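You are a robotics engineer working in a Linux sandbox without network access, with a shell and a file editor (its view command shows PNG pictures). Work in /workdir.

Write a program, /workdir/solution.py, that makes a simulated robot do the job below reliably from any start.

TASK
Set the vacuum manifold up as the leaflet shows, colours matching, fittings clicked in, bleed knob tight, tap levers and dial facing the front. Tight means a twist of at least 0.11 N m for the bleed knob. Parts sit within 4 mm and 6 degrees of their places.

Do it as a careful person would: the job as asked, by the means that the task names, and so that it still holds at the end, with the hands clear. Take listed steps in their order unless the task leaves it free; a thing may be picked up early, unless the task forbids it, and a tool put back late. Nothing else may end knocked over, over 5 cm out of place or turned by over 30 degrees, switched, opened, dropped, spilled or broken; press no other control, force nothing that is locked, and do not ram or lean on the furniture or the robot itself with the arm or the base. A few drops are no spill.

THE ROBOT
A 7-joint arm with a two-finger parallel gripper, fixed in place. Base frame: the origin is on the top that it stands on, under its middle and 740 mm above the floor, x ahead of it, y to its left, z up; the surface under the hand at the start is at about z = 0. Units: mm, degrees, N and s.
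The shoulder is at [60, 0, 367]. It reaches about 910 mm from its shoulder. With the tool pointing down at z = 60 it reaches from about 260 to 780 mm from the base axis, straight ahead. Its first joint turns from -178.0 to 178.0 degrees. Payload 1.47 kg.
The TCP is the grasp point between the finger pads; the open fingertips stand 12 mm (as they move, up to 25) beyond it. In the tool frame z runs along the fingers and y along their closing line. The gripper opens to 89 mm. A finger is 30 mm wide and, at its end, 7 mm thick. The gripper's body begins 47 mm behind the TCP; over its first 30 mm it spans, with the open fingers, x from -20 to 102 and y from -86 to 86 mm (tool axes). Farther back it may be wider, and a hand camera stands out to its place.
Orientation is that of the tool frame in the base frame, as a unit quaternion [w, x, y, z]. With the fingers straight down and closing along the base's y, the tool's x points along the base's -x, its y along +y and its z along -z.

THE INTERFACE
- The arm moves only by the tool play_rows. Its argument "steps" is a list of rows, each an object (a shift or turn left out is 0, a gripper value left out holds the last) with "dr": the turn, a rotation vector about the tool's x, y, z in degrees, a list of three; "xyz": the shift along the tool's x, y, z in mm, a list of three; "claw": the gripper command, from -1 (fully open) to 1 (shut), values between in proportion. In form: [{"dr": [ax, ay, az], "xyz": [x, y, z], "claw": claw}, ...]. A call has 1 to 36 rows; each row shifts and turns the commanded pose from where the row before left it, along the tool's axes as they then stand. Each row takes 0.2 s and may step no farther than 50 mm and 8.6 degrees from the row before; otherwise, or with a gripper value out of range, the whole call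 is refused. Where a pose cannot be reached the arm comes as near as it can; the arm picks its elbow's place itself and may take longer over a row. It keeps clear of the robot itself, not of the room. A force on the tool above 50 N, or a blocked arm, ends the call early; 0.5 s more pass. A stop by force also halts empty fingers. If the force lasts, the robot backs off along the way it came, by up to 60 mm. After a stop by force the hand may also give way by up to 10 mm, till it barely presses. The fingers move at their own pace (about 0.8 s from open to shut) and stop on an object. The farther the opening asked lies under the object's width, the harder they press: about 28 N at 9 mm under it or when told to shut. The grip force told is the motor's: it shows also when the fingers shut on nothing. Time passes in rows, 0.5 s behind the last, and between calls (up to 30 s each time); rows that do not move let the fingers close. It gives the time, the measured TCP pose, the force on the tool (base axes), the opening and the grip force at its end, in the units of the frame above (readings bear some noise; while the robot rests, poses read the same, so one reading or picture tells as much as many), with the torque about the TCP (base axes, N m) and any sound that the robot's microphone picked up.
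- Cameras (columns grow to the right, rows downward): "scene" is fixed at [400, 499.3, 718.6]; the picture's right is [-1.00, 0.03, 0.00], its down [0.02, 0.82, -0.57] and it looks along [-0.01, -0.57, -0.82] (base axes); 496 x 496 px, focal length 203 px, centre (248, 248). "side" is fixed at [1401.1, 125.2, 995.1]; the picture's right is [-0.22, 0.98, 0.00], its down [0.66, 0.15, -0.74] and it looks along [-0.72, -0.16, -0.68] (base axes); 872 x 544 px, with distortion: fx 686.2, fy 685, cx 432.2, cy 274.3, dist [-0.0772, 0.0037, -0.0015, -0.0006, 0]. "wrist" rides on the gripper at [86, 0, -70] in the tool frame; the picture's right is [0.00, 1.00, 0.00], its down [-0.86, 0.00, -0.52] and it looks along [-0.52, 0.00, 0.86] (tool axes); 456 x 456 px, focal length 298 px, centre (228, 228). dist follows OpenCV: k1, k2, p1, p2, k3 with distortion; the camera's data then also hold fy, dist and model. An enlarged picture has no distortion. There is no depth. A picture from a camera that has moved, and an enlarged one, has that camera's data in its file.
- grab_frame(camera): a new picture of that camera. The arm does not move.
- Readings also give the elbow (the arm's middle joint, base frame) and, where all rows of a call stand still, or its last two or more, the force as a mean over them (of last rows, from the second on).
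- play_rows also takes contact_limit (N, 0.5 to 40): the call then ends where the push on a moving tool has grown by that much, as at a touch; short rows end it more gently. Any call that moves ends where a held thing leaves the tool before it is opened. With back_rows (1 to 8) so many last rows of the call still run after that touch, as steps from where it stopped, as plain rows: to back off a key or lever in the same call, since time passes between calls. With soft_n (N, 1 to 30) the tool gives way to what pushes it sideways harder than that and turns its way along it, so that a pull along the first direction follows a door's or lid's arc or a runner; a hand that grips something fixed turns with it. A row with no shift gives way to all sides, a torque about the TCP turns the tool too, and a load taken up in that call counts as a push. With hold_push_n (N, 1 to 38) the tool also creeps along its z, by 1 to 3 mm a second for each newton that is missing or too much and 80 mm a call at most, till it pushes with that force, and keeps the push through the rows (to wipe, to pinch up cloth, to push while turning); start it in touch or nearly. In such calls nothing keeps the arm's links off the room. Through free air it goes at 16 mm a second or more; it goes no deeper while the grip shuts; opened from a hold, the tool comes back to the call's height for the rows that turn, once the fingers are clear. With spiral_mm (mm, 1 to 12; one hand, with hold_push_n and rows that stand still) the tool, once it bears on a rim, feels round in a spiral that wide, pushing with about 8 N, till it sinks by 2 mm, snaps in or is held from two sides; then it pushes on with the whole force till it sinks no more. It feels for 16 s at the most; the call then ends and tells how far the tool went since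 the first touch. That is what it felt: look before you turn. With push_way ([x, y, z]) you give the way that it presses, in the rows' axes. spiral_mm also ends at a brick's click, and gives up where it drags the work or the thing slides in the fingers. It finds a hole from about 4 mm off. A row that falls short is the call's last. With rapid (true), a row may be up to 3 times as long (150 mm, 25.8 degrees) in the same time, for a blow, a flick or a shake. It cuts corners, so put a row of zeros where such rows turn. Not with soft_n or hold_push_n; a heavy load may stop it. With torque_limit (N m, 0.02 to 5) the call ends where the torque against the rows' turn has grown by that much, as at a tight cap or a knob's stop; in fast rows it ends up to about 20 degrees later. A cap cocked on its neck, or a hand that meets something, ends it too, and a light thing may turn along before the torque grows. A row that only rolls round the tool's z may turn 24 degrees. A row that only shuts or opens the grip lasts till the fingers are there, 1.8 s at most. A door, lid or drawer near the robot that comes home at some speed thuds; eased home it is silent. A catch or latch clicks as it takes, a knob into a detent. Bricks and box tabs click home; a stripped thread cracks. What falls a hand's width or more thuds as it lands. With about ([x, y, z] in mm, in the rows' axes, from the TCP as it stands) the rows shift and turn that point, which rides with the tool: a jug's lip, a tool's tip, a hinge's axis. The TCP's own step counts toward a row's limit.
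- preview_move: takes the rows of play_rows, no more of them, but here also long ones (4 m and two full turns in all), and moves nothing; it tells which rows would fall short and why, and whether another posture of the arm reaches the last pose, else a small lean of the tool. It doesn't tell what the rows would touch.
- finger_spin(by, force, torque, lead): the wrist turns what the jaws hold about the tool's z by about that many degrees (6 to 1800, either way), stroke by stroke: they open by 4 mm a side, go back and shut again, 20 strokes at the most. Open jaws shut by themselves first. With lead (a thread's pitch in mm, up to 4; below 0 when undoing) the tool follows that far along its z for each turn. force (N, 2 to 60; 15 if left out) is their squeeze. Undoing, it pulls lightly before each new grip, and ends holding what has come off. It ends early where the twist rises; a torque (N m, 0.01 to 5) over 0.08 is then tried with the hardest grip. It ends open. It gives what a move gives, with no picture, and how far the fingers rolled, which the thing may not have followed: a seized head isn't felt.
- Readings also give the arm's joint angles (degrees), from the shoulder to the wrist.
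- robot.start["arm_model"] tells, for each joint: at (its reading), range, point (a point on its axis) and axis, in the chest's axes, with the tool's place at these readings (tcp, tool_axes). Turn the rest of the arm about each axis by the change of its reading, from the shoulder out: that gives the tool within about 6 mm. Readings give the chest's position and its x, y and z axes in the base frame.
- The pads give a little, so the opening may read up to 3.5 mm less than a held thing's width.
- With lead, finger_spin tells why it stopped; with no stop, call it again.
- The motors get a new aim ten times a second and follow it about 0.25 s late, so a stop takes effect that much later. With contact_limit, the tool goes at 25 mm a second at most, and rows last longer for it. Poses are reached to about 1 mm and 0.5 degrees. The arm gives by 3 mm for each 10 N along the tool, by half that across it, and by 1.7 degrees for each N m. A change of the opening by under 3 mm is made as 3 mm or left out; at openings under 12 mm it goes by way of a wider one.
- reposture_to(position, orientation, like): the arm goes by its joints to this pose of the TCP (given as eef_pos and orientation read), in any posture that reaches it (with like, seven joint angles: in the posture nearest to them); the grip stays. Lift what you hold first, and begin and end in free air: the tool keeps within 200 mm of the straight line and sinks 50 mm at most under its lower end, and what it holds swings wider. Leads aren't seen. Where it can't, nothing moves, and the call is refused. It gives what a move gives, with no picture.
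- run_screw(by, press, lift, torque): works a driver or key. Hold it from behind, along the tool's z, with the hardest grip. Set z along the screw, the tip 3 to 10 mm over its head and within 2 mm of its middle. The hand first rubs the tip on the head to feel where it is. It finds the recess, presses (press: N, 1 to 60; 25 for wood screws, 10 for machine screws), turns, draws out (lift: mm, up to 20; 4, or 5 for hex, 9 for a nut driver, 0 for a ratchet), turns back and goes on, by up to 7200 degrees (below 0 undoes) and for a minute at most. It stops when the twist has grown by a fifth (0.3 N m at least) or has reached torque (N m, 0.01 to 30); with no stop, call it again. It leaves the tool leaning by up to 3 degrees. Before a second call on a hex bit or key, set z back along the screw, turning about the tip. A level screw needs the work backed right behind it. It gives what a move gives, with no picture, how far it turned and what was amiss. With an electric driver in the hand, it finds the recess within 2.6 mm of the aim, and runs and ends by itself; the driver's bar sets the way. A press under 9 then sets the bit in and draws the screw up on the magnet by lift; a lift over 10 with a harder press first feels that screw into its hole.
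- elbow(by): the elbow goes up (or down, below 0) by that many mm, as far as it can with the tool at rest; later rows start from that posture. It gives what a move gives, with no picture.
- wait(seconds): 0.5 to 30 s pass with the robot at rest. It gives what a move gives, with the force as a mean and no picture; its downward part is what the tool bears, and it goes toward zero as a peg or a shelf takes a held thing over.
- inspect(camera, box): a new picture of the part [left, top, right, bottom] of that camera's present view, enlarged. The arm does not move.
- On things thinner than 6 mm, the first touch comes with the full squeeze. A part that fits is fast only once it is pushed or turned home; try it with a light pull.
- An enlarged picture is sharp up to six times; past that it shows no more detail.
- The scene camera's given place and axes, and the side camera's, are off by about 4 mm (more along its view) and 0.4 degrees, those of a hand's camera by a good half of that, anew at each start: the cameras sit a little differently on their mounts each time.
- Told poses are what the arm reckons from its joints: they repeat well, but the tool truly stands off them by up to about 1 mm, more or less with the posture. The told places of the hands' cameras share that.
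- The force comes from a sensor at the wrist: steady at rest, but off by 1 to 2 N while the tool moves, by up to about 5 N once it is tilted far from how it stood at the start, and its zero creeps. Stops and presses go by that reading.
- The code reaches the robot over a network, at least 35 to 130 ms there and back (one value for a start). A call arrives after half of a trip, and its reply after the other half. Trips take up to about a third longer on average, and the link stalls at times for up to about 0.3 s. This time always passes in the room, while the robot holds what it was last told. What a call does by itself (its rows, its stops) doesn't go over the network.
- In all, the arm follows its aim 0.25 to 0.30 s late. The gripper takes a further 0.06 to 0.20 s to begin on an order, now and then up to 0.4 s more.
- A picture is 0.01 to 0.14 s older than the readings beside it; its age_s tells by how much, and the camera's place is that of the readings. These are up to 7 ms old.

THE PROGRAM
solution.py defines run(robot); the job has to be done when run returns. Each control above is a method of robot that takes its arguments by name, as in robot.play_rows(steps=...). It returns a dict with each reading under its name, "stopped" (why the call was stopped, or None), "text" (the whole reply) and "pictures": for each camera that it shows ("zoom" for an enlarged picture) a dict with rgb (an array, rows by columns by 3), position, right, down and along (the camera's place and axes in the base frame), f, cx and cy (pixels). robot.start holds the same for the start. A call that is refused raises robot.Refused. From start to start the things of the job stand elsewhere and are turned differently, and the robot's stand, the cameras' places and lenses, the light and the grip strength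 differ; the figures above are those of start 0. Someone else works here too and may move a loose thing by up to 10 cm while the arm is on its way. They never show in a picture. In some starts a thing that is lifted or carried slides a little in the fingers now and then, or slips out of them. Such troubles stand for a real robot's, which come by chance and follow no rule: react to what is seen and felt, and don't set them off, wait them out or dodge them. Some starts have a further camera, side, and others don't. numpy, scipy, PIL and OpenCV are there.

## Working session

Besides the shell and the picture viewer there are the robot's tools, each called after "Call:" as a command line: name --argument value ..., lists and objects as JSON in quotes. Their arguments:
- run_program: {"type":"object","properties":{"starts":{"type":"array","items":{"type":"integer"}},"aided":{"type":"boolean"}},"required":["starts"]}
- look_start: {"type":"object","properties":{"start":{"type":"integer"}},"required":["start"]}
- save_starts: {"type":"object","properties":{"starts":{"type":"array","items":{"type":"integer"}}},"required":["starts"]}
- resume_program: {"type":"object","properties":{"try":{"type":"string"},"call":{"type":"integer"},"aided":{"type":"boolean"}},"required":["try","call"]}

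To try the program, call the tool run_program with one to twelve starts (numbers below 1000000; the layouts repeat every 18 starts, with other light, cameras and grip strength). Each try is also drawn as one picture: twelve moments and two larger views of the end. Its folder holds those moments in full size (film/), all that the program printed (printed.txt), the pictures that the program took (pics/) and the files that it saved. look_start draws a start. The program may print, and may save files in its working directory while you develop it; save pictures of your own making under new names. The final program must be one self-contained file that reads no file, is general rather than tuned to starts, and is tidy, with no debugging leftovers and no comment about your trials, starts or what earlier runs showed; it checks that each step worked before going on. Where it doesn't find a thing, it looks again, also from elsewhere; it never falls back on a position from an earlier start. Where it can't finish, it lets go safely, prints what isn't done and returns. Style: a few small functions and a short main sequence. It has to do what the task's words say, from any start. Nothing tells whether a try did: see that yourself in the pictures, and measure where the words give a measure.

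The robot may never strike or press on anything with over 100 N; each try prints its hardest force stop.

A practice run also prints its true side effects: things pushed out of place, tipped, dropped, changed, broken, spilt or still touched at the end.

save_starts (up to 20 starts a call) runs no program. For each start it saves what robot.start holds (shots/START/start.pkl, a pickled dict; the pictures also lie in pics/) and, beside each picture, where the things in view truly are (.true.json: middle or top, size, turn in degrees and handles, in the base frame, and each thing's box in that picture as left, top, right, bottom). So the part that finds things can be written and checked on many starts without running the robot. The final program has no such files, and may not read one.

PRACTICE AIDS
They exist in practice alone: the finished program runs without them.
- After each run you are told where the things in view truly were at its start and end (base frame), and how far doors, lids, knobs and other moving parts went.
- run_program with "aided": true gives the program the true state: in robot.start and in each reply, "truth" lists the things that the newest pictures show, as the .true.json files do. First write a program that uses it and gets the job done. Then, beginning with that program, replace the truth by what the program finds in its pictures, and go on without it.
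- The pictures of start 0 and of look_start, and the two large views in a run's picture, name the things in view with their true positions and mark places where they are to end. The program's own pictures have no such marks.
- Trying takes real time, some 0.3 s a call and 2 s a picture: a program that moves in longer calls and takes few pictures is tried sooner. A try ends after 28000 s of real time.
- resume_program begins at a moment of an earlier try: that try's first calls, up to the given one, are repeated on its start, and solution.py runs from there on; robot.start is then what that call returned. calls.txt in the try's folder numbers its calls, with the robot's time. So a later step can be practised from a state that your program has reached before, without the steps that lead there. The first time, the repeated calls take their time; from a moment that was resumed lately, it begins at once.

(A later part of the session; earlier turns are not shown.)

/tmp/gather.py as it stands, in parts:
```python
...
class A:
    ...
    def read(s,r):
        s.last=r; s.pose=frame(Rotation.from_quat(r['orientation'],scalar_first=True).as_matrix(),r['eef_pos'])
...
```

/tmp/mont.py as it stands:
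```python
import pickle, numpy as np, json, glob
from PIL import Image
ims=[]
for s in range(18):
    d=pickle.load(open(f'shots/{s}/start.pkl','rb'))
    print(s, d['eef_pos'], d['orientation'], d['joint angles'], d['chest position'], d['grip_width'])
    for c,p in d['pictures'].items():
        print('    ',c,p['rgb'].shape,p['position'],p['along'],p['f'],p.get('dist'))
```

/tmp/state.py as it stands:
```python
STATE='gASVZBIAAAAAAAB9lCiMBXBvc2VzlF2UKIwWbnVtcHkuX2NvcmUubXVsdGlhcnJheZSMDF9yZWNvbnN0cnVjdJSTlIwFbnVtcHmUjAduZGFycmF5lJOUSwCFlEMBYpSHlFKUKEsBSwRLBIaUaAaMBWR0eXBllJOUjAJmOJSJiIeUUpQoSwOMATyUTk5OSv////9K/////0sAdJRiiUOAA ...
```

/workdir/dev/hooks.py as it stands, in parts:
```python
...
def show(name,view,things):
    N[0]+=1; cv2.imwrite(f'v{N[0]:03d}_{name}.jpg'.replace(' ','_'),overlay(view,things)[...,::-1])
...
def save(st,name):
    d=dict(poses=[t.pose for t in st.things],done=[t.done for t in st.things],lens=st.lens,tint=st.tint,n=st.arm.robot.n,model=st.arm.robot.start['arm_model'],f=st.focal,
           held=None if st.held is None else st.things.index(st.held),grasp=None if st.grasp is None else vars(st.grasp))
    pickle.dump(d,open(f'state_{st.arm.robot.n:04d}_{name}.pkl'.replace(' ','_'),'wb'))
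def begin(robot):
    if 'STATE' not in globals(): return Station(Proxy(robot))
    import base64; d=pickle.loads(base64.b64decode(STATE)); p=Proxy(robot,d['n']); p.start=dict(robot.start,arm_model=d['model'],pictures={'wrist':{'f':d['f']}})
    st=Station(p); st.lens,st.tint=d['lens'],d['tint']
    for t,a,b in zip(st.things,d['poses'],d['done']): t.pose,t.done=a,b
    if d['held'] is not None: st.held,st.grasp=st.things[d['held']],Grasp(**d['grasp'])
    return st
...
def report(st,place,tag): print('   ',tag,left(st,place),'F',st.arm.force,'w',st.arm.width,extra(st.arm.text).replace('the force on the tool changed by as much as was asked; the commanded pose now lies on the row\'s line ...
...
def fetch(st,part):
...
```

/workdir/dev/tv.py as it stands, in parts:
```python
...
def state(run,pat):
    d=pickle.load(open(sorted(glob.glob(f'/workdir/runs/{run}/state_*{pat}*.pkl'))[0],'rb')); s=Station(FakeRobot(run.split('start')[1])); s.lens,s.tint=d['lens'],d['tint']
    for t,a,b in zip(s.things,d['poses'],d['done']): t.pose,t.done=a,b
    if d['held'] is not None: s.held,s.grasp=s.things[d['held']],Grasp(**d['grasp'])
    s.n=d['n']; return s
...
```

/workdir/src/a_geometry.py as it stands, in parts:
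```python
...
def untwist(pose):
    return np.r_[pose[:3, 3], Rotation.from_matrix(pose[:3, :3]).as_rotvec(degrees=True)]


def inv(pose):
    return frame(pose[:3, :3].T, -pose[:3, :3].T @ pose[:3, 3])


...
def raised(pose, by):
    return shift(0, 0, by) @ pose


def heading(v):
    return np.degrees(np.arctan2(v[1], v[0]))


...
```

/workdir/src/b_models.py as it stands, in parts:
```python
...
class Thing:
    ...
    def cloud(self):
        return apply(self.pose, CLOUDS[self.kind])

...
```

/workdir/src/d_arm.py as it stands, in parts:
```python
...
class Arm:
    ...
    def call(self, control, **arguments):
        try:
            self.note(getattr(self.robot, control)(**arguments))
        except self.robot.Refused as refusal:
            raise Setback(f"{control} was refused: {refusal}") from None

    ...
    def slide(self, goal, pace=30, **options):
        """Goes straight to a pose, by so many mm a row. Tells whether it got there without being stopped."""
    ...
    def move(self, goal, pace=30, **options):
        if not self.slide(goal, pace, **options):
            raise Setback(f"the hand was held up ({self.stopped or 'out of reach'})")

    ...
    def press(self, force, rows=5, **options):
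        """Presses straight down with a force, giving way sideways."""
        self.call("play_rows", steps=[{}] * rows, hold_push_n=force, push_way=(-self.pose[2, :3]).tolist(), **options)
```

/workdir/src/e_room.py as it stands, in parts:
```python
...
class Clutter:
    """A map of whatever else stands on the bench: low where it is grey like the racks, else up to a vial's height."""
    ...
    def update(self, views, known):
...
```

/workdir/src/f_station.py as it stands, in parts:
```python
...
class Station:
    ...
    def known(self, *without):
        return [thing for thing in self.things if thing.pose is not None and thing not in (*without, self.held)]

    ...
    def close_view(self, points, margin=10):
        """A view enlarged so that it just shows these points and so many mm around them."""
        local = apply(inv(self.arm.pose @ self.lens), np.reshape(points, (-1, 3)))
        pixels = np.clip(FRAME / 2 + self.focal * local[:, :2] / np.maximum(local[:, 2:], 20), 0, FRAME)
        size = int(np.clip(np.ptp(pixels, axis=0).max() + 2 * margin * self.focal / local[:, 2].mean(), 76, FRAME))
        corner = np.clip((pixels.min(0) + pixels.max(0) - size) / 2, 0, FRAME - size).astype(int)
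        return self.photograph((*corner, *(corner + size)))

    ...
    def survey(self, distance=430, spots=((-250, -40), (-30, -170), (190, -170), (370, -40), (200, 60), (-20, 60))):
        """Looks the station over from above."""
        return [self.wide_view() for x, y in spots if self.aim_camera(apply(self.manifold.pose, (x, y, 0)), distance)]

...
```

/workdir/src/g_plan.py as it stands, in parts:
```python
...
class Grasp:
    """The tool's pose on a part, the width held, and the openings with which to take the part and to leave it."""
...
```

```bash
cd /workdir; cat src/e_room.py src/f_station.py
```

```text
# ---------------------------------------------------------------- keeping clear

CORNERS = np.array(list(itertools.product((0, 1), repeat=3)))


def hand_floor(pose, opening):
    """The height of the hand's lowest point."""
    corners = hand_boxes(opening)[:, np.arange(3), CORNERS].reshape(-1, 3)
    return pose[2, 3] + (corners[:, [0, 2]] @ pose[2, [0, 2]] - np.abs(corners[:, 1] * pose[2, 1])).min()


def hand_gap(pose, opening, points, most=6):
    """The least distance between the hand and the points, up to most; below 0 where they are inside it."""
    local = np.float32(pose[:3, :3].T) @ (points.T - np.float32(pose[:3, 3:]))
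    local[1] = np.abs(local[1])
    for boxes in np.split(hand_boxes(opening), (2, 5, 7, 9)):
        low, high = np.float32(boxes[:, :, :1].min(0) - most), np.float32(boxes[:, :, 1:].max(0) + most)
        near = local[:, ((local > low) & (local < high)).all(0)]
        if near.size:
            beyond = np.maximum(boxes[:, :, :1] - near, near - boxes[:, :, 1:])
            most = min(most, (np.linalg.norm(np.maximum(beyond, 0), axis=1) + np.minimum(beyond.max(1), 0)).min())
        if most < 0:
            break
    return most


def overlap(thing, other):
    """Whether one of two things has its middle within the other's bounds."""
    for a, b in ((thing, other), (other, thing)):
        middle = apply(inv(b.pose), a.middle())
        if ((middle > CLOUDS[b.kind].min(0) - 2) & (middle < CLOUDS[b.kind].max(0) + 2)).all():
            return True
    return False


class Clutter:
    """A map of whatever else stands on the bench: low where it is grey like the racks, else up to a vial's height."""

    LEVELS = {RACK_TOP: (4, 11, RACK_TOP), 35: (28, 35), 55: (45, 60)}

    def __init__(self, origin):
        self.cells = apply(origin, np.stack(np.meshgrid(np.arange(-440, 560, 2), np.arange(-380, 280, 2), 0), -1)[:, :, 0])
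        self.taken = {level: np.zeros(self.cells.shape[:2], bool) for level in self.LEVELS}

    def update(self, views, known):
        masks = [cv2.dilate(silhouettes(known, view), disc(6 * view.f / view.eye[2])) for view in views]
        for level, taken in self.taken.items():
            seen, strange, free = np.zeros((3, *taken.shape), bool)
            for view, mask in zip(views, masks):
                pixels = view.project(self.cells + level * Z)
                shown = view.shows(self.cells.reshape(-1, 3) + level * Z).reshape(taken.shape)
                lower = view.paints["bench"] + (level > RACK_TOP) * (view.paints["metal"] + view.paints["black"])
                clear = lookup(lower, pixels) > 0.5
                seen |= shown
                free |= shown & clear
                strange |= shown & (lookup(mask, pixels) == 0)
            taken[seen] = cv2.morphologyEx(np.uint8(strange & ~free), cv2.MORPH_OPEN, np.ones((3, 3)))[seen]

    def points(self):
        return [self.cells[taken] + z * Z for level, taken in self.taken.items() for z in self.LEVELS[level]]


class Room:
    """The obstacles around the hand, as points."""

    def __init__(self, arm, things, clutter=()):
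        self.arm = arm
        self.points = np.concatenate([thing.cloud() for thing in things] + list(clutter))
        self.barred = np.r_[self.points, CLOUDS["keep-out"]]
        self.tree = cKDTree(self.points)
        self.nearby = {}

    def around(self, pose):
        cell = tuple(np.round(apply(pose, (0, 0, -120)) / 40))
        if cell not in self.nearby:
            near = np.linalg.norm(self.barred - 40 * np.array(cell), axis=1) < 240
            self.nearby[cell] = np.asfortranarray(self.barred[near], np.float32)
        return self.nearby[cell]

    def gap(self, pose, opening, most=6):
        return hand_gap(pose, opening, self.around(pose), most)

    def distance(self, points, most):
        return min(self.tree.query(points, distance_upper_bound=most)[0].min(), most)

    def arm_fits(self, joints):
        _, points, _ = self.arm.reckon(joints)
        links = np.r_[np.linspace(points[1], points[3], 5)[2:], np.linspace(points[3], points[4], 7), points[6:]]
        return self.distance(links, 80) >= 80 and links[:, 2].min() > 80

    def posture(self, pose, near=None):
        joints = self.arm.posture(pose, near)
        return joints if joints is not None and self.arm_fits(joints) else None

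    def passes(self, joints, opening, load):
        """Whether the arm, with the load's points in its hand, is well clear of everything on the bench."""
        pose = self.arm.reckon(joints)[0]
        carried = apply(pose, load)
        return (min(hand_floor(pose, opening), carried[:, 2].min()) > 84 and self.gap(pose, opening, 12) >= 12
                and self.distance(carried, 12) >= 12 and self.arm_fits(joints))

    def route(self, goal, opening, load):
        """The lowest way up, across and down to a pose: the pose to rise to, and the posture to go down from."""
        last = self.arm.posture(goal)
        for height in (100, 130, 160, 200, 250, 300, 360, 420) if last is not None else ():
            up, over = (raised(pose, max(0, height - pose[2, 3])) for pose in (self.arm.pose, goal))
            first, last_over = self.arm.posture(up, self.arm.joints), self.arm.posture(over, last)
            if last_over is not None and (first is not None or height <= self.arm.pose[2, 3]):
                first = self.arm.joints if first is None or height <= self.arm.pose[2, 3] else first
                way = np.linspace(first, last_over, int(np.abs(last_over - first).max() / 3) + 2)
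                if all(self.passes(joints, opening, load) for joints in way):
                    return up, last_over
        raise Setback("there is no clear way to go")

# ---------------------------------------------------------------- the station as seen

FRAME = 456
SURE = 0.5


class Station:
    """The arm, its camera, what is known of the things, and the part that the hand holds."""

    def __init__(self, robot):
        self.arm = Arm(robot)
        self.lens, self.tint = CAMERA.copy(), None
        self.focal = robot.start["pictures"]["wrist"]["f"]
        self.manifold, self.leaflet = Thing("manifold"), Thing("leaflet")
        self.parts = [Thing("carrier"), *(Thing("vial", c) for c in COLOURS), Thing("lid"), Thing("knob"),
                      Thing("nipple"), Thing("gauge"), *(Thing(k, c) for k in ("tap", "cartridge") for c in COLOURS)]
        self.things = [Thing("stand", pose=np.eye(4)), self.manifold, self.leaflet, *self.parts]
        self.held = self.grasp = self.clutter = None
        self.scores = {}

    def part(self, kind, colour=""):
        return next(part for part in self.parts if part.kind == kind and part.colour in ("", colour))

    def known(self, *without):
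        return [thing for thing in self.things if thing.pose is not None and thing not in (*without, self.held)]

    def room(self, *without):
        return Room(self.arm, self.known(*without))

    def cluttered_room(self, *without):
        return Room(self.arm, self.known(*without), self.clutter.points())

    def travel(self, goal):
        """Takes the hand to a pose, over everything and then straight down."""
        load = apply(inv(self.grasp.tool), CLOUDS[self.held.kind][::5]) if self.held else np.zeros((1, 3))
        up, over = self.room().route(goal, self.arm.width, load)
        if up[2, 3] > self.arm.pose[2, 3] + 1:
            self.arm.move(up)
        self.arm.sweep(over)
        if self.arm.pose[2, 3] > goal[2, 3] + 3:
            self.arm.move(goal)

    def photograph(self, *boxes):
        """One view from an enlarged picture of a box, or from those of the four quarters of the frame."""
        shots = [self.arm.robot.inspect(camera="wrist", box=[int(b) for b in box])["pictures"]["zoom"] for box in boxes]
        if self.tint is None:
            self.tint = bench_tint(shots[0]["rgb"])
        tint = np.array((-0.12, -0.15)) if self.tint is None else self.tint
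        tiles = [levelled(shot["rgb"], tint) for shot in shots]
        rgb = tiles[0] if len(tiles) == 1 else np.vstack([np.hstack(tiles[:2]), np.hstack(tiles[2:])])
        shot = shots[0]
        tool = frame(np.transpose([shot["right"], shot["down"], shot["along"]]), shot["position"]) @ inv(CAMERA)
        return View(rgb, shot["f"], (shot["cx"], shot["cy"]), tool, self.lens, self.arm.width, tint)

    def wide_view(self):
        half = FRAME // 2
        return self.photograph(*[(x, y, x + half, y + half) for y in (0, half) for x in (0, half)])

    def close_view(self, points, margin=10):
        """A view enlarged so that it just shows these points and so many mm around them."""
        local = apply(inv(self.arm.pose @ self.lens), np.reshape(points, (-1, 3)))
        pixels = np.clip(FRAME / 2 + self.focal * local[:, :2] / np.maximum(local[:, 2:], 20), 0, FRAME)
        size = int(np.clip(np.ptp(pixels, axis=0).max() + 2 * margin * self.focal / local[:, 2].mean(), 76, FRAME))
        corner = np.clip((pixels.min(0) + pixels.max(0) - size) / 2, 0, FRAME - size).astype(int)
        return self.photograph((*corner, *(corner + size)))

    def aim_camera(self, point, distance, slant=0, toward=0, yaws=range(0, 360, 30)):
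        """Points the camera at a point, from above or slanted toward a heading, by the shortest move."""
        room, options = self.room(), []
        for yaw in yaws:
            camera = (shift(point) @ turn(turn(Z, toward)[:3, 1], slant) @ turn(Z, yaw) @ turn(X, 180)
                      @ shift(0, 0, -distance) @ turn(X, -8))
            pose = camera @ inv(self.lens)
            joints = room.posture(pose)
            if joints is not None and room.passes(joints, self.arm.width, np.zeros((1, 3))):
                options.append((np.abs(joints - self.arm.joints) @ (1, 1, 1, 1, 1, 1, 0.4) + abs(joints[4]), pose))
        for _, pose in sorted(options, key=lambda option: option[0]):
            with suppress(Setback):
                self.travel(pose)
                return True
        return False

    def find_manifold(self):
        self.arm.open_to(FULLY_OPEN)
        start = heading(self.arm.pose[:3, 3] - self.arm.shoulder)
        for offset, radius in itertools.product((0, 45, -45, 90, -90), (480, 600)):
            spot = self.arm.shoulder * (1, 1, 0) + radius * turn(Z, start + offset)[:3, 0]
            if self.aim_camera(spot, 600, yaws=[start + offset - 90]):
                for score, found in sightings(self.manifold, [self.wide_view()], []):
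                    if score > SURE:
                        self.manifold.pose = found.pose
                        self.leaflet.pose = found.pose @ shift(-20, 147, 0)
                        return
        raise Setback("the manifold is nowhere to be seen")

    def calibrate(self):
        """Fits the camera's place on the hand, the manifold and the leaflet to pictures from several sides."""
        bar = apply(self.manifold.pose, (0, BAR_Y, BAR_TOP))
        front = heading(-self.manifold.pose[:3, 1])
        out = heading(bar - self.arm.shoulder) - 90
        views = []
        for yaw, distance, slant in ((0, 420, 0), (-130, 230, 10), (-60, 330, 15), (50, 230, 10), (130, 330, 15)):
            if self.aim_camera(bar, distance, slant, front, [out + yaw]):
                views.append(self.close_view(apply(self.manifold.pose, [(-130, -86, 0), (130, -86, 0)]), 25))
        lens = self.lens.copy()
        found = fit(self.manifold, views, reaches=(8, 5, 3, 2, 1.5, 1, 1), lens=lens)
        if len(views) < 3 or likeness_in(found, views) < SURE:
            raise Setback("the manifold is not where it seemed to be")
        self.manifold.pose, self.lens = found.pose, lens
        return views

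    def belongs(self, thing):
        """Whether a thing lies at this station; the bench goes on to others with parts of their own."""
        x, y, _ = apply(inv(self.manifold.pose), thing.middle())
        return (-460 if thing.kind in ("lid", "carrier") else -340) < x < 580 and -420 < y < 340

    def identify(self, parts, views):
        """Looks for these parts in the pictures, giving each patch to the likeliest; returns those found."""
        placed = []
        for group in ([p for p in parts if p.kind in ("lid", "carrier", "cartridge")], parts):
            others = [thing for thing in self.known() if thing not in parts or thing in placed]
            for score, found, part in ranked((*sighting, part) for part in group if part not in placed
                                             for sighting in sightings(part, views, others, self.belongs)):
                if score > SURE and part not in placed and not any(overlap(found, other) for other in placed):
                    part.pose = found.pose
                    placed.append(part)
                    self.scores[str(part)] = score
        return placed

    def survey(self, distance=430, spots=((-250, -40), (-30, -170), (190, -170), (370, -40), (200, 60), (-20, 60))):
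        """Looks the station over from above."""
        return [self.wide_view() for x, y in spots if self.aim_camera(apply(self.manifold.pose, (x, y, 0)), distance)]

    def look_over(self, point, radius, headings=(0, 180, 270, 90, 315, 225, 45, 135), slant=17):
        """Two slanted views of a spot, from sides where nothing stands in the way."""
        room, views, used = self.room(), [], []
        for toward in np.add(headings, heading(self.manifold.pose[:3, 0])):
            sight = point + np.outer(np.arange(80, 200, 5), turn(turn(Z, toward)[:3, 1], slant)[:3, 2])
            if (len(views) < 2 and all(abs(wrap(toward - other)) > 80 for other in used)
                    and room.distance(sight, 12) >= 12 and self.aim_camera(point, 160 + radius, slant, toward)):
                views.append(self.close_view(point, radius))
                used.append(toward)
        if not views and self.aim_camera(point, 200 + radius):
            views.append(self.close_view(point, radius))
        return views

    def locate(self, part):
        """Finds just where a loose part lies now; returns the views of it."""
        for attempt in range(4):
            if part.pose is not None:
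                views = self.look_over(part.middle(), 160 if part.kind in ("lid", "carrier") else 105)
                before = part.middle()
                if self.identify([part], views):
                    if np.linalg.norm(part.middle() - before) < 25:
                        self.clutter.update(views, self.known())
                        return views
                    continue
                if self.aim_camera(before, 380) and self.identify([part], [self.wide_view()]):
                    continue
            part.pose = None
            self.identify([part], self.survey(330, [(x, y) for x in range(-280, 500, 180) for y in (-200, 40)]))
        raise Setback(f"the {part} is nowhere to be seen")

    def take_stock(self):
        self.find_manifold()
        views = self.calibrate()
        views = self.survey()
        self.leaflet.pose = fit(self.leaflet, views, (40, 30, 0.05, 0.02, 0.02, 5), reaches=(50, 30, 20, 10, 5, 2)).pose
        self.identify(self.parts, views)
        self.clutter = Clutter(self.manifold.pose)
        self.clutter.update(views, self.known())
        return views
```

```bash
cd /workdir; cat src/g_plan.py src/h_steps.py; cat dev/hooks.py; cat /tmp/x.py; cat dev/build.sh dev/state.sh
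```

```text
# ---------------------------------------------------------------- choosing grasps

# Where a part may be held: the spot between the pads, the width there, and the closing line (None: any, it is round).
HOLDS = {
    "carrier": [((0, 0, 64), 16, None)],
    "lid": [((x, 0, 28.5), 58, Y) for x in (0, 25, -25, 45, -45, 60, -60)],
    "vial": [((0, 0, 52), 18.6, None), ((0, 0, 36), 18.6, None)],
    "knob": [((0, 0, 23), 28, None)],
    "nipple": [((0, 0, 22), 16, None), ((0, 0, 36), 9, None)],
    "gauge": [((0, 0, 42), 40, X)],
    "tap": [((0, 0, 28), 12.6, None)],
    "cartridge": [((0, 0, 50), 17.4, None), ((0, 0, 38), 17.4, None)],
}
TILTS = (0, 8, 15, 30, 38, 45, 52, 60)
PAD_SPOTS = ((0, 11), (0, 8), (0, 5), (4, 9), (6, 6), (5, 3), (10, 4.5), (11, 8))
# How a part may be put down on the bench.
ASIDE = {"carrier": standing(0), "lid": standing(0), "vial": standing(0), "knob": [lying(3.1, lean=54)],
         "nipple": [lying(8)], "gauge": [lying(11, -90)], "cartridge": [lying(8.8)],
         "tap": [lying(6.3, spin) for spin in (0, 90, 180)]}
RISES = (0, 8, 18, 35, 60)


@dataclass
class Grasp:
    """The tool's pose on a part, the width held, and the openings with which to take the part and to leave it."""
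    tool: np.ndarray
    width: float
    wide: float = 0
    leave: float = 0


def slant(pose):
    return angle_between(pose[:3, 2], -Z)


def grasps(thing):
    """The ways to hold a thing as it rests now, with a cost for holding it by the pads' edge or with a slanted hand."""
    up = thing.pose[2, :3]
    for rank, (spot, width, line) in enumerate(HOLDS[thing.kind]):
        if line is not None:
            lines = [line, -line] if abs(line @ up) < 0.3 else []
        elif abs(up[2]) > 0.98:
            lines = [turn(Z, angle)[:3, 0] for angle in range(0, 360, 15)]
        else:
            lines = [side * unit(np.cross(Z, up)) for side in (1, -1)]
        for y, tilt in itertools.product(lines, {*TILTS, *(-tilt for tilt in TILTS)}):
            z = turn(y, tilt)[:3, :3] @ unit(y * (y @ up) - up)
            for aside, depth in PAD_SPOTS[:len(PAD_SPOTS) if abs(tilt) > 20 else 3]:
                tool = frame(np.c_[np.cross(y, z), y, z], spot) @ shift(np.sign(tilt) * aside, 0, depth - fingertip(width))
                if hand_floor(thing.pose @ tool, width) > 1.2:
                    yield 0.5 * rank + (tilt / 45) ** 2 + (11 - depth) / 6 + aside / 20, Grasp(tool, width)


def access(room, thing, grasp, spares):
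    """The cost of having the hand on a thing, and the opening that goes past everything best; None if none does."""
    pose, options = thing.pose @ grasp.tool, []
    shut = room.gap(pose, grasp.width) * (hand_floor(pose, grasp.width) > 1)
    for cost, spare in spares:
        opening, gap = min(grasp.width + 2 * spare, FULLY_OPEN), shut
        for rise in RISES:
            if gap > 0.5:
                gap = min(gap, room.gap(raised(pose, rise), opening))
                gap *= hand_gap(inv(thing.pose) @ raised(pose, rise), opening, CLOUDS[thing.kind], 1) > 0.5
        if gap > 0.5:
            options.append((cost + 3 / gap - 0.5, opening))
        if gap == shut:
            break
    if not options or hand_gap(grasp.tool, grasp.width, CLOUDS[thing.kind], 1) < -0.5:
        return None
    joints = room.posture(pose)
    if joints is None or room.posture(raised(pose, 90), joints) is None:
        return None
    cost, opening = min(options)
    return cost + (joints[4] / 120) ** 2 + (joints[6] / 400) ** 2, opening


def plan_transfer(room, thing, places, most=12):
    """The cheapest way to take a thing to one of the places (cost, pose): its cost, the grasp and the place."""
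    costs, poses = np.array([cost for cost, _ in places]), np.array([pose for _, pose in places])
    options = []
    for cost, grasp in grasps(thing):
        tools = poses @ grasp.tool
        slants = np.degrees(np.arccos(np.clip(-tools[:, 2, 2], -1, 1)))
        totals = cost + costs + (slants / 45) ** 2
        possible = (totals < most) & (slants < 62) & (np.abs(tools[:, 2, 1]) < 0.3)
        options += [(totals[k], grasp, poses[k]) for k in np.flatnonzero(possible)]
    best, tried = (most, None, None), {}
    for cost, grasp, place in sorted(options, key=lambda option: option[0]):
        openings = []
        for pose, spares in ((place, ((0, 5), (0.3, 3))), (thing.pose, ((0, 7), (0.5, 4), (1.5, 2.5)))):
            if cost + 0.25 < best[0]:
                key = spares, np.int32(np.round(pose @ grasp.tool * (20, 20, 20, 1))).tobytes()
                if key not in tried:
                    tried[key] = access(room, thing.at(pose), grasp, spares) or (most, None)
                cost += tried[key][0]
                openings.append(tried[key][1])
        if len(openings) == 2 and cost < best[0]:
            best = cost, Grasp(grasp.tool, grasp.width, *openings[::-1]), place
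    return best


def free_spots(room, manifold, size):
    """Places on the bench, apart from each other, with the most room around them and in the easiest reach."""
    spots = apply(manifold.pose, [(x, y, 0) for x in range(-300, 440, 15) for y in range(-280, 110, 15)])
    space = cKDTree(room.points[room.points[:, 2] < 120, :2]).query(spots[:, :2])[0] - size
    merit = np.minimum(space, 70) - np.abs(np.linalg.norm(spots[:, :2] - room.arm.shoulder[:2], axis=1) - 470) / 5
    merit[space < 0] = -np.inf
    while np.isfinite(merit.max()):
        spot = spots[merit.argmax()]
        merit[np.linalg.norm(spots - spot, axis=1) < 70] = -np.inf
        yield spot


def plan_detour(room, manifold, thing, places, most):
    """The cheapest way to put a thing down somewhere from where it can then be taken to one of the places."""
    for spot in itertools.islice(free_spots(room, manifold, 30), 5):
        stops = []
        for rest, yaw in itertools.product(ASIDE[thing.kind], range(0, 360, 360 if thing.kind == "vial" else 30)):
            moved = thing.at(turn(Z, yaw) @ rest)
            moved.pose = shift((spot - moved.middle()) * (1, 1, 0)) @ moved.pose
            if room.distance(moved.cloud(), 12) >= 12:
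                cost, grasp, _ = plan_transfer(room, moved, places)
                stops += [(cost, moved.pose)] if grasp else []
        plan = plan_transfer(room, thing, stops, most) if stops else (most, None, None)
        if plan[1]:
            return plan
    return most, None, None

# ---------------------------------------------------------------- handling the parts

# For each kind: what takes it, the height of its foot there when it is home, and how far the foot is then sunk in.
SEATS = {
    "carrier": ("manifold", TANK_FLOOR, TANK_RIM - TANK_FLOOR),
    "vial": ("carrier", 6, 26),
    "lid": ("manifold", TANK_RIM - 21.5, 21.5),
    "knob": ("manifold", BAR_TOP - 7, 7),
    "nipple": ("manifold", BAR_TOP - 12, 12),
    "gauge": ("manifold", BAR_TOP - 11, 11),
    "tap": ("lid", 43 - 8, 8),
    "cartridge": ("tap", 35 - 8, 8),
}


def host(station, part):
    kind = SEATS[part.kind][0]
    return station.manifold if kind == "manifold" else station.part(kind, part.colour)


def seat(station, part):
    """The part's pose when it is home."""
    x, y = (BAR_X[part.kind], BAR_Y) if part.kind in BAR_X else (0, 0)
    if part.kind in ("vial", "tap"):
        x = PORT_X[part.colour]
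    return host(station, part).pose @ shift(x, y, SEATS[part.kind][1])


def places(station, part):
    """The poses in which to put the part in, with a cost where it would have to be turned afterwards."""
    angles = {"lid": [0], "carrier": [0, 180]}.get(part.kind, range(0, 360, 15))
    return [(5 * (angle != 0 and part.kind in ("tap", "gauge")), seat(station, part) @ turn(Z, angle)) for angle in angles]


def holding(station):
    return abs(station.arm.width - station.grasp.width + 1.5) < 3.5


def pick(station, part, grasp, views):
    arm = station.arm
    arm.open_to(grasp.wide)
    station.travel(raised(part.pose @ grasp.tool, 95 - min(hand_floor(part.pose @ grasp.tool, grasp.wide), 45)))
    view = station.close_view(part.cloud())
    found = resting_fit(part, views + [view], (3, 1.5, 0.8))
    if likeness_in(found, [view]) < 0.4:
        raise Setback(f"the {part} has moved")
    part.pose = found.pose
    pose = part.pose @ grasp.tool
    arm.move(raised(pose, 22))
    arm.move(pose, 6, contact_limit=8)
    arm.open_to(0)
    station.held, station.grasp = part, grasp
    if not holding(station):
        raise Setback(f"the fingers did not get the {part}")
    grasp.tool = inv(part.pose) @ arm.pose
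    arm.move(raised(arm.pose, 15), 5)


def check_grasp(station):
    """Sees how the part sits in the fingers now."""
    part, arm = station.held, station.arm
    if not holding(station):
        raise Setback(f"the {part} slipped out")
    part.pose = arm.pose @ inv(station.grasp.tool)
    view = station.close_view(part.cloud())
    firm = fit(part, [view], (0.3, 0.5, 0.3, 0.1, 0.1, 0.1), arm.pose[:3, :3], (2, 1, 0.8))
    slid = fit(part, [view], (3, 0.5, 3, 0.3, 4, 0.3), arm.pose[:3, :3])
    for name, f in (('firm', firm), ('slid', slid)): print('     ', name, untwist(inv(part.pose) @ f.pose), 'support %.2f' % edge_support(f, view))
    part.pose = firm.pose
    station.grasp.tool = inv(part.pose) @ arm.pose
    return view
import pickle, time
np.set_printoptions(precision=2, suppress=True, linewidth=200)
def overlay(view,things,k=1):
    im=cv2.resize(np.clip(view.rgb,0,255).astype(np.uint8),None,fx=k,fy=k,interpolation=cv2.INTER_CUBIC)
    for t in things:
        if t is None or t.pose is None: continue
        for paint,o,_ in draw(t,view):
            if paint!='any': cv2.polylines(im,[np.int32(np.clip((o+.5)*k-.5,-9000,9000)*16)],True,(255,0,255),1,cv2.LINE_AA,4)
    return im
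N=[0]
def show(name,view,things):
    N[0]+=1; cv2.imwrite(f'v{N[0]:03d}_{name}.jpg'.replace(' ','_'),overlay(view,things)[...,::-1])
def pack(v): return (np.clip(v.rgb,0,255).astype(np.uint8),v.f,v.centre+.5,v.tool,v.opening)
class Proxy:
    def __init__(s,r,n=0): s._r=r; s.n=n; s.start=r.start; s.Refused=r.Refused
    def __getattr__(s,k):
        f=getattr(s._r,k)
        def g(**a): s.n+=1; return f(**a)
        return g
def save(st,name):
    d=dict(poses=[t.pose for t in st.things],done=[t.done for t in st.things],lens=st.lens,tint=st.tint,n=st.arm.robot.n,model=st.arm.robot.start['arm_model'],f=st.focal,
           held=None if st.held is None else st.things.index(st.held),grasp=None if st.grasp is None else vars(st.grasp))
    pickle.dump(d,open(f'state_{st.arm.robot.n:04d}_{name}.pkl'.replace(' ','_'),'wb'))
def begin(robot):
    if 'STATE' not in globals(): return Station(Proxy(robot))
    import base64; d=pickle.loads(base64.b64decode(STATE)); p=Proxy(robot,d['n']); p.start=dict(robot.start,arm_model=d['model'],pictures={'wrist':{'f':d['f']}})
    st=Station(p); st.lens,st.tint=d['lens'],d['tint']
    for t,a,b in zip(st.things,d['poses'],d['done']): t.pose,t.done=a,b
    if d['held'] is not None: st.held,st.grasp=st.things[d['held']],Grasp(**d['grasp'])
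    return st
def extra(text):
    return ' | '.join(l for l in text.split('\n') if l.split(':')[0] not in('eef_pos','orientation','contact_force','moment','grip_width','grasp_force','joint angles','elbow','chest position','chest axes','joints allow a turn about the tool\'s z of'))
def showpts(name,view,pts,things=()):
    im=overlay(view,things)
    for P in pts:
        for u,v in view.project(P).round().astype(int):
            if 0<=u<im.shape[1] and 0<=v<im.shape[0]: im[v,u]=(255,255,0) if P[0,2]<20 else (255,0,0)
    N[0]+=1; cv2.imwrite(f'v{N[0]:03d}_{name}.jpg'.replace(' ','_'),im[...,::-1])

def left(st,place): return (inv(place)@st.arm.pose@inv(st.grasp.tool))[:3,3]
def report(st,place,tag): print('   ',tag,left(st,place),'F',st.arm.force,'w',st.arm.width,extra(st.arm.text).replace('the force on the tool changed by as much as was asked; the commanded pose now lies on the row\'s line, as far along as the tool got','touch')[:260])
def carry(st,part,place):
    arm=st.arm; sunk=SEATS[part.kind][2]
    st.travel(raised(place@st.grasp.tool,max(sunk+20,107-place[2,3]) if part.kind in('vial','carrier') else sunk+20))
    v=check_grasp(st); show(f'{part} held',v,[part,host(st,part)])
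    arm.move(raised(place@st.grasp.tool,sunk+4))
def release(st,part):
    arm=st.arm; part.pose=arm.pose@inv(st.grasp.tool); arm.open_to(st.grasp.leave); st.held=None
    arm.move(raised(arm.pose,20),7); arm.move(raised(arm.pose,60))
def fetch(st,part):
    for k in range(3):
        views=st.locate(part); room=st.cluttered_room(part)
        c,g,place=plan_transfer(room,part,places(st,part))
        if g and c<5+5*(part.kind in('gauge','tap')): break
        c,g,place=plan_detour(room,st.manifold,part,places(st,part),16); print('  detour',part,round(c,1))
        pick(st,part,g,views); st.travel(raised(place@g.tool,40)); check_grasp(st); st.arm.move(raised(place@g.tool,8)); st.arm.slide(raised(place@g.tool,-1),3,contact_limit=3); report(st,place,'aside'); release(st,part)
    print(part,'cost %.1f slants %.0f %.0f'%(c,slant(part.pose@g.tool),slant(place@g.tool)))
    pick(st,part,g,views); carry(st,part,place); save(st,f'{part} over'); return place
def run(robot):
    st=begin(robot); arm=st.arm; st.clutter=Clutter(st.manifold.pose)
    st.clutter.update(st.survey(430,((-30,-170),(190,-170))),st.known())
    for part in st.parts[1:6]:
        save(st,str(part)); place=fetch(st,part)
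        arm.slide(raised(place@st.grasp.tool,-3),4,contact_limit=5); report(st,place,'down')
        if left(st,place)[2]>SEATS[part.kind][2]-2:
            arm.press(8,spiral_mm=3); report(st,place,'spiral')
        elif left(st,place)[2]>1.5:
            arm.press(6,10,soft_n=2); report(st,place,'soft')
        release(st,part); part.done=True
        if part.kind in('lid',) or part.colour=='blue':
            arm.open_to(88)
            views=st.look_over(apply(part.pose,(0,0,33)),140,(0,180),10)
            f=fit(part,views,(5,5,4,.5,.5,2)); print('    seen',untwist(inv(st.manifold.pose)@f.pose),likeness_in(f,views)); part.pose=f.pose
            show(f'{part} placed',views[0],st.parts[:6])
    save(st,'knob')
#!/bin/bash
# usage: build.sh [extra dev files...]
cd /workdir; python3 - "$@" <<'P'
import sys,glob
fs=sorted(glob.glob('src/*.py'))+sys.argv[1:]
open('solution.py','w').write('\n\n\n'.join(open(f).read().strip('\n') for f in fs)+'\n')
P
python3 -c "import ast;ast.parse(open('/workdir/solution.py').read())" && wc -l solution.py
#!/bin/bash
# state.sh file.pkl -> /tmp/state.py
echo "STATE='$(base64 -w0 $1)'" > /tmp/state.py; echo $1
```

```bash
cd /workdir; ls runs/012_start0; cat dev/tv.py; cat /tmp/t3.py; cat /tmp/t1.py; cat dev/mont.py
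```

```text
calls.txt
film
film.png
pics
printed.txt
solution.py
state_0100_red_vial.pkl
state_0119_red_vial_over.pkl
state_0123_yellow_vial.pkl
state_0154_yellow_vial_over.pkl
state_0159_green_vial.pkl
state_0215_green_vial_over.pkl
state_0219_blue_vial.pkl
state_0240_blue_vial_over.pkl
state_0253_lid.pkl
state_0273_lid_over.pkl
state_0286_knob.pkl
v001_red_vial_held.jpg
v002_yellow_vial_held.jpg
v003_green_vial_held.jpg
v004_blue_vial_held.jpg
v005_blue_vial_placed.jpg
v006_lid_held.jpg
v007_lid_placed.jpg
import sys,pickle,glob,json,time
for f in sorted(glob.glob('/workdir/src/*.py')): exec(compile(open(f).read(),f,'exec'))
exec(open('/workdir/dev/hooks.py').read())
sys.path.insert(0,'/workdir/dev')
from mont import mont
TRUTH=json.load(open('/workdir/dev/truth.json'))
def mk(tiles,tint,lens=CAMERA,opening=88.8):
    p=tiles[0]; tool=frame(np.stack([p['right'],p['down'],p['along']],1),p['position'])@inv(CAMERA)
    t=[levelled(q['rgb'],tint) for q in tiles]
    rgb=t[0] if len(t)==1 else np.concatenate([np.concatenate(t[:2],1),np.concatenate(t[2:],1)])
    return View(rgb,p['f'],(p['cx'],p['cy']),tool,lens,opening,tint)
def unpack(p,lens,tint): return View(p[0].astype(np.float32),p[1],p[2],p[3],lens,p[4],tint)
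NAMES={'carrier':'vial carrier','lid':'manifold lid','nipple':'brass hose nipple','gauge':'small dial gauge'}
def truth_err(s,t):
    n=NAMES.get(t.kind,str(t)); T=TRUTH[str(int(s)%18)]
    if n not in T: return None
    return t.middle()-T[n]['centre']
class FakeRobot:
    def __init__(s,n): s.start=pickle.load(open(f'/workdir/shots/{int(n)%18}/start.pkl','rb'))
def pic(run,name,lens=CAMERA,tint=np.array([-.11,-.08]),opening=88):
    from PIL import Image
    d=json.load(open(f'/workdir/runs/{run}/pics/{name}.json')); d['rgb']=np.array(Image.open(f'/workdir/runs/{run}/pics/{name}.png').convert('RGB'))
    return mk([d],tint,lens,opening)
def state(run,pat):
    d=pickle.load(open(sorted(glob.glob(f'/workdir/runs/{run}/state_*{pat}*.pkl'))[0],'rb')); s=Station(FakeRobot(run.split('start')[1])); s.lens,s.tint=d['lens'],d['tint']
    for t,a,b in zip(s.things,d['poses'],d['done']): t.pose,t.done=a,b
    if d['held'] is not None: s.held,s.grasp=s.things[d['held']],Grasp(**d['grasp'])
    s.n=d['n']; return s
def rectify(view,T,xr,yr,k=8,grid=5):
    "picture on the x-y plane of frame T"
    xs=np.arange(xr[0],xr[1],1/k);ys=np.arange(yr[1],yr[0],-1/k)
    P=apply(T,np.stack(np.meshgrid(xs,ys,0),-1)[:,:,0]); uv=np.float32(view.project(P))
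    im=cv2.remap(np.uint8(np.clip(view.rgb,0,255)),uv[...,0],uv[...,1],cv2.INTER_CUBIC); ov=im.copy()
    for x in range(int(np.ceil(xr[0]/grid))*grid,int(xr[1])+1,grid): u=int(round((x-xr[0])*k)); cv2.line(ov,(u,0),(u,im.shape[0]),(255,0,255),1)
    for y in range(int(np.ceil(yr[0]/grid))*grid,int(yr[1])+1,grid): v=int(round((yr[1]-y)*k)); cv2.line(ov,(0,v),(im.shape[1],v),(255,0,255),1)
    im=cv2.addWeighted(im,.65,ov,.35,0)
    for x in range(int(np.ceil(xr[0]/grid/2))*grid*2,int(xr[1])+1,2*grid): cv2.putText(im,str(x),(int((x-xr[0])*k)+2,im.shape[0]-4),0,.4,(255,0,255),1)
    for y in range(int(np.ceil(yr[0]/grid/2))*grid*2,int(yr[1])+1,2*grid): cv2.putText(im,str(y),(2,int((yr[1]-y)*k)-2),0,.4,(255,0,255),1)
    return im
exec(open('/workdir/dev/tv.py').read())
for n in sys.argv[1:]:
    s=Station(FakeRobot(n)); P=pickle.load(open(f'/tmp/poses{n}.pkl','rb'))
    for t,p in zip(s.things,P): t.pose=p
    s.clutter=Clutter(s.manifold.pose); s.clutter.taken=pickle.load(open(f'/tmp/clut{n}.pkl','rb'))
    print('==',n,end=' ')
    for t in s.parts:
        if t.pose is not None:
            t0=time.time(); room=s.cluttered_room(t); c,g,pl=plan_transfer(room,t,places(s,t)); how=''
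            if g is None or c>6+5*(t.kind in('gauge','tap')):
                d=plan_detour(room,s.manifold,t,places(s,t),16); how=f'DETOUR(direct {c:.1f})'; c,g,pl=d
            if g is None: print(t,'NONE %.0fs'%(time.time()-t0),end='; ')
            elif c>3 or how: print(f'{t}: {how} {c:.1f} sl {slant(t.pose@g.tool):.0f}/{slant(pl@g.tool):.0f} {time.time()-t0:.0f}s',end='; ')
        t.pose=seat(s,t)
    print()
exec(open('/workdir/dev/tv.py').read())
for f in sorted(glob.glob('runs/00[89]_start*/survey.pkl')):
    n=f.split('start')[1].split('/')[0]
    if len(sys.argv)>1 and n not in sys.argv[1:]: continue
    d=pickle.load(open(f,'rb')); t0=time.time(); s=Station(FakeRobot(n))
    if 'first' in d:
        tint=bench_tint(d['first']['rgb']); views=[mk(d[u],tint) for u in(-230,50,330)]
        s.manifold.pose=sightings(s.manifold,views,[])[0][1].pose
    else:
        views=[unpack(p,d['lens'],d['tint']) for p in d['views']]; s.manifold.pose=d['M']; tint=d['tint']
    s.leaflet.pose=s.manifold.pose@shift(-20,147,0)
    s.leaflet.pose=fit(s.leaflet,views,(40,30,.05,.02,.02,5),reaches=(50,30,20,10,5,2)).pose
    print('==',n,tint,'leaflet',untwist(inv(s.manifold.pose)@s.leaflet.pose)); s.identify(s.parts,views); out=[]
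    for t in s.parts:
        if t.pose is None: out.append(f'{t} NONE'); continue
        e=truth_err(n,t); out.append(f'{t.colour[:1]}{t.kind[:4]} {s.scores[str(t)]:.2f}'+(f' !!{np.linalg.norm(e[:2]):.0f}' if e is not None and np.linalg.norm(e[:2])>7 else '')+(f' {apply(inv(s.manifold.pose),t.middle()).round()} lean {angle_between(t.pose[:3,2],Z):.0f}' if e is None else ''))
    print('  ','; '.join(out),'t',round(time.time()-t0))
    mont([overlay(v,s.things) for v in views],f'/tmp/o{n}.png',3,640)
    pickle.dump([t.pose for t in s.things],open(f'/tmp/poses{n}.pkl','wb'))
    s.clutter=Clutter(s.manifold.pose); s.clutter.update(views,s.known()); pickle.dump(s.clutter.taken,open(f'/tmp/clut{n}.pkl','wb'))
    im=np.zeros((330,500,3),np.uint8)
    for k,l in enumerate(s.clutter.taken): im[...,k]=255*s.clutter.taken[l]
    for t in s.known():
        q=np.round((apply(inv(s.manifold.pose),t.cloud())[:,:2]+(440,380))/2).astype(int); q=q[(q>=0).all(1)&(q<(500,330)).all(1)]; im[q[:,1],q[:,0]]=np.maximum(im[q[:,1],q[:,0]],70)
    cv2.imwrite(f'/tmp/c{n}.png',im[::-1,:,::-1])
import sys
from PIL import Image, ImageDraw
def mont(files,out,cols=3,size=None,label=True):
    ims=[Image.open(f).convert('RGB') if isinstance(f,str) else Image.fromarray(f) for f in files]
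    if size: ims=[i.resize((size,int(i.height*size/i.width)),Image.LANCZOS) for i in ims]
    w=max(i.width for i in ims); h=max(i.height for i in ims)
    rows=(len(ims)+cols-1)//cols
    M=Image.new('RGB',(w*min(cols,len(ims)),h*rows))
    for k,i in enumerate(ims):
        if label:
            d=ImageDraw.Draw(i); t=files[k].split('/')[-1] if isinstance(files[k],str) else str(k); d.rectangle([0,0,7*len(t),12],fill=(0,0,0)); d.text((2,0),t,fill=(255,255,0))
        M.paste(i,((k%cols)*w,(k//cols)*h))
    M.save(out)
if __name__=='__main__':
    mont(sys.argv[4:],sys.argv[1],int(sys.argv[2]),int(sys.argv[3]) or None)
```

View /workdir/start0/pics/000_scene.png

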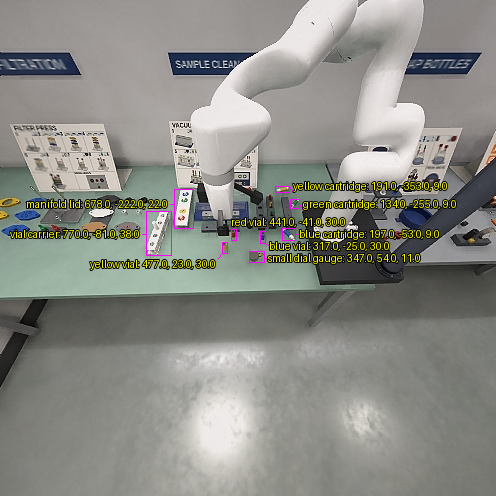

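```bash
cd /workdir; sed -i 's/"vial": ("carrier", 6, 26)/"vial": ("carrier", 4.5, 27.5)/' src/h_steps.py
dev/state.sh runs/012_start0/state_0286_knob.pkl
python3 - <<'P'
s=open('/workdir/dev/hooks.py').read()
s=s.replace("held=None if st.held is None else st.things.index(st.held),","clutter=None if st.clutter is None else {k:np.packbits(v) for k,v in st.clutter.taken.items()},origin=getattr(st,'origin',None),\n           held=None if st.held is None else st.things.index(st.held),")
s=s.replace("    if d['held'] is not None: st.held,st.grasp=st.things[d['held']],Grasp(**d['grasp'])\n    return st","    if d['held'] is not None: st.held,st.grasp=st.things[d['held']],Grasp(**d['grasp'])\n    st.clutter=Clutter(st.manifold.pose)\n    for k,v in (d.get('clutter') or {}).items(): t=st.clutter.taken[k]; t[:]=np.unpackbits(v)[:t.size].reshape(t.shape)\n    return st")
s=s.replace("pickle.dump(d,open(f'state_{st.arm.robot.n:04d}_{name}.pkl'.replace(' ','_'),'wb'))","open(f'state_{st.arm.robot.n:04d}_{name}.pkl'.replace(' ','_'),'wb').write(pickle.dumps(d))")
s=s.replace("import base64; d=pickle.loads(base64.b64decode(STATE))","import base64,gzip; d=pickle.loads(gzip.decompress(base64.b64decode(STATE)))")
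open('/workdir/dev/hooks.py','w').write(s)
P
cat > dev/state.sh <<'E'
#!/bin/bash
# state.sh file.pkl -> /tmp/state.py
echo "STATE='$(gzip -c $1 | base64 -w0)'" > /tmp/state.py; echo $1
E
dev/state.sh runs/012_start0/state_0286_knob.pkl
cat > /tmp/x.py <<'E'
def run(robot):
    st=begin(robot); arm=st.arm
    st.clutter.update(st.survey(430,((-30,-170),(190,-170),(200,60))),st.known())
    part=st.part('knob'); place=fetch(st,part)
    arm.slide(raised(place@st.grasp.tool,-3),2,contact_limit=4); report(st,place,'down')
    save(st,'knob on')
    print('hand yaw in manifold',heading((inv(st.manifold.pose)@arm.pose)[:3,1]))
    arm.press(6,5); report(st,place,'press'); print(arm.moment)
    v=st.close_view(part.cloud(),20); show('knob',v,[])
    for k in range(3):
        p0=arm.pose.copy()
        arm.call('finger_spin',by=20,force=15,torque=0.13,lead=1); report(st,place,'spin'); print(untwist(inv(p0)@arm.pose),arm.moment,arm.text[:0])
        v=st.close_view(part.cloud(),20); show('knob',v,[])
        if k==0: print(arm.text)
        arm.move(p0)
E
dev/build.sh dev/hooks.py /tmp/state.py /tmp/x.py
```

```text
runs/012_start0/state_0286_knob.pkl
runs/012_start0/state_0286_knob.pkl
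1261 solution.py
```

Call:
resume_program --try "012_start0" --call 286

```text
start 0: the program ran to its end; ended at 492 s after 51 calls; force stops 0; side effects: none; picture: runs/013_start0/film.png
truly, at the start (base frame, mm): vial carrier middle [770.0, -81.0, 38.0], turned -94.0 degrees; manifold lid middle [678.0, -222.0, 22.0], turned -88.0 degrees; red vial middle [441.0, -41.0, 30.0], turned -175.0 degrees; yellow vial middle [477.0, 23.0, 30.0], turned -148.0 degrees; green vial middle [98.0, -160.0, 30.0], turned 165.0 degrees; blue vial middle [317.0, -25.0, 30.0], turned -172.0 degrees; red tap middle [263.0, -267.0, 28.0], turned 180.0 degrees; red cartridge middle [378.0, -349.0, 9.0], turned 39.0 degrees; yellow tap middle [263.0, -215.0, 28.0], turned 180.0 degrees; yellow cartridge middle [191.0, -353.0, 9.0], turned 19.0 degrees; green tap middle [263.0, -163.0, 28.0], turned 180.0 degrees; green cartridge middle [134.0, -255.0, 9.0], turned -128.0 degrees; blue tap middle [264.0, -111.0, 28.0], turned 180.0 degrees; blue cartridge middle [197.0, -53.0, 9.0], turned 124.0 degrees; brass hose nipple middle [481.0, -308.0, 8.0], turned 115.0 degrees; small dial gauge middle [347.0, 54.0, 11.0], turned 104.0 degrees
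truly, at the end (base frame, mm): vial carrier middle [500.0, -233.0, 55.0], turned 0.0 degrees; manifold lid middle [499.0, -232.0, 99.0], turned 180.0 degrees; red vial middle [579.0, -233.0, 51.0], turned 73.0 degrees; yellow vial middle [536.0, -232.0, 51.0], turned 107.0 degrees; green vial middle [465.0, -233.0, 51.0], turned 156.0 degrees; blue vial middle [420.0, -233.0, 51.0], turned -127.0 degrees; red tap middle [263.0, -267.0, 28.0], turned 180.0 degrees; red cartridge middle [378.0, -349.0, 9.0], turned 39.0 degrees; yellow tap middle [263.0, -215.0, 28.0], turned 180.0 degrees; yellow cartridge middle [191.0, -353.0, 9.0], turned 19.0 degrees; green tap middle [263.0, -163.0, 28.0], turned 180.0 degrees; green cartridge middle [134.0, -255.0, 9.0], turned -128.0 degrees; blue tap middle [264.0, -111.0, 28.0], turned 180.0 degrees; blue cartridge middle [197.0, -53.0, 9.0], turned 124.0 degrees; brass hose nipple middle [481.0, -308.0, 8.0], turned 115.0 degrees; small dial gauge middle [347.0, 54.0, 11.0], turned 104.0 degrees
knob cost 0.3 slants 0 0
      firm [ 0.65 -0.35 -1.09 -0.03  0.03 -0.01] support 0.55
      slid [ 3.59  1.18 -3.7   0.12 -0.3  -0.01] support 0.65
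    down [-0.43 -0.3   5.57] F [0.1 0.1 0.4] w 28.0 t: 470.6 | stopped in row 5: touch
hand yaw in manifold -179.67109963450702
    press [-0.43 -0.3   5.57] F [-1.9  0.8  5.2] w 28.0 t: 472.2 | mean force: [-1.93, 0.88, 5.57]
[0.04 0.   0.  ]
    spin [-0.32 -0.04  3.67] F [ 0.1 -0.2 -0.1] w 41.6 t: 477.4 | mean force: [-0.19, -0.16, 0.82] | fingers rolled: 20.0 | strokes: 1
[-0.09  0.29  1.9   0.16 -0.15 20.35] [0.04 0.03 0.  ] 
t: 477.4
eef_pos: [434.3, -166.3, 68.1]
orientation: [0.005, 0.819, 0.574, -0.002]
contact_force: [0.1, -0.2, -0.1]
mean force: [-0.19, -0.16, 0.82]
moment: [0.04, 0.03, 0.0]
grip_width: 41.6
grasp_force: 0.1
joint angles: [-19.4, 22.0, -3.8, 141.1, 3.3, 16.7, -96.2]
elbow: [208.1, -56.1, 618.9]
chest position: [-0.1, 0.0, 367.0]
chest axes: [[1.0, 0.0, 0.0], [0.0, 1.0, 0.0], [0.0, 0.0, 1.0]]
fingers rolled: 20.0
strokes: 1
    spin [-0.53 -0.16  4.77] F [0.  0.  0.1] w 41.2 t: 484.2 | mean force: [0.36, -0.07, 0.0] | fingers rolled: 20.0 | strokes: 1
[-0.4  -0.01  0.2  -0.07 -0.13 20.19] [0.02 0.   0.  ] 
    spin [-0.43 -0.06  5.37] F [ 0.1 -0.3 -0.3] w 41.2 t: 490.9 | mean force: [0.15, -0.28, -0.03] | fingers rolled: 20.0 | strokes: 1
[ 0.   -0.1   0.2   0.11 -0.14 19.87] [ 0.06  0.01 -0.01]
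```

```bash
cd /workdir; ls runs/013_start0; rm -f /tmp/m.png; python3 dev/mont.py /tmp/m.png 2 600 runs/013_start0/v*.jpg; tail -30 runs/013_start0/calls.txt | cut -c1-200
```

```text
calls.txt
film
film.png
pics
printed.txt
solution.py
state_0325_knob_over.pkl
state_0326_knob_on.pkl
v001_knob_held.jpg
v002_knob.jpg
v003_knob.jpg
v004_knob.jpg
v005_knob.jpg
308 443.9 s inspect
309 447.0 s play_rows
310 448.8 s reposture_to
311 450.6 s reposture_to
312 450.7 s inspect
313 452.1 s play_rows
314 453.7 s play_rows
315 455.1 s play_rows
316 456.4 s play_rows
317 457.8 s play_rows
318 459.6 s reposture_to
319 461.4 s reposture_to
320 463.2 s reposture_to
321 465.0 s reposture_to
322 466.8 s reposture_to
323 467.9 s play_rows
324 468.0 s inspect
325 469.0 s play_rows
326 470.6 s play_rows
327 472.2 s play_rows
328 472.4 s inspect
329 477.4 s finger_spin
330 477.6 s inspect
331 478.9 s play_rows
332 484.2 s finger_spin
333 484.4 s inspect
334 485.6 s play_rows
335 490.9 s finger_spin
336 491.1 s inspect
337 492.4 s play_rows
```

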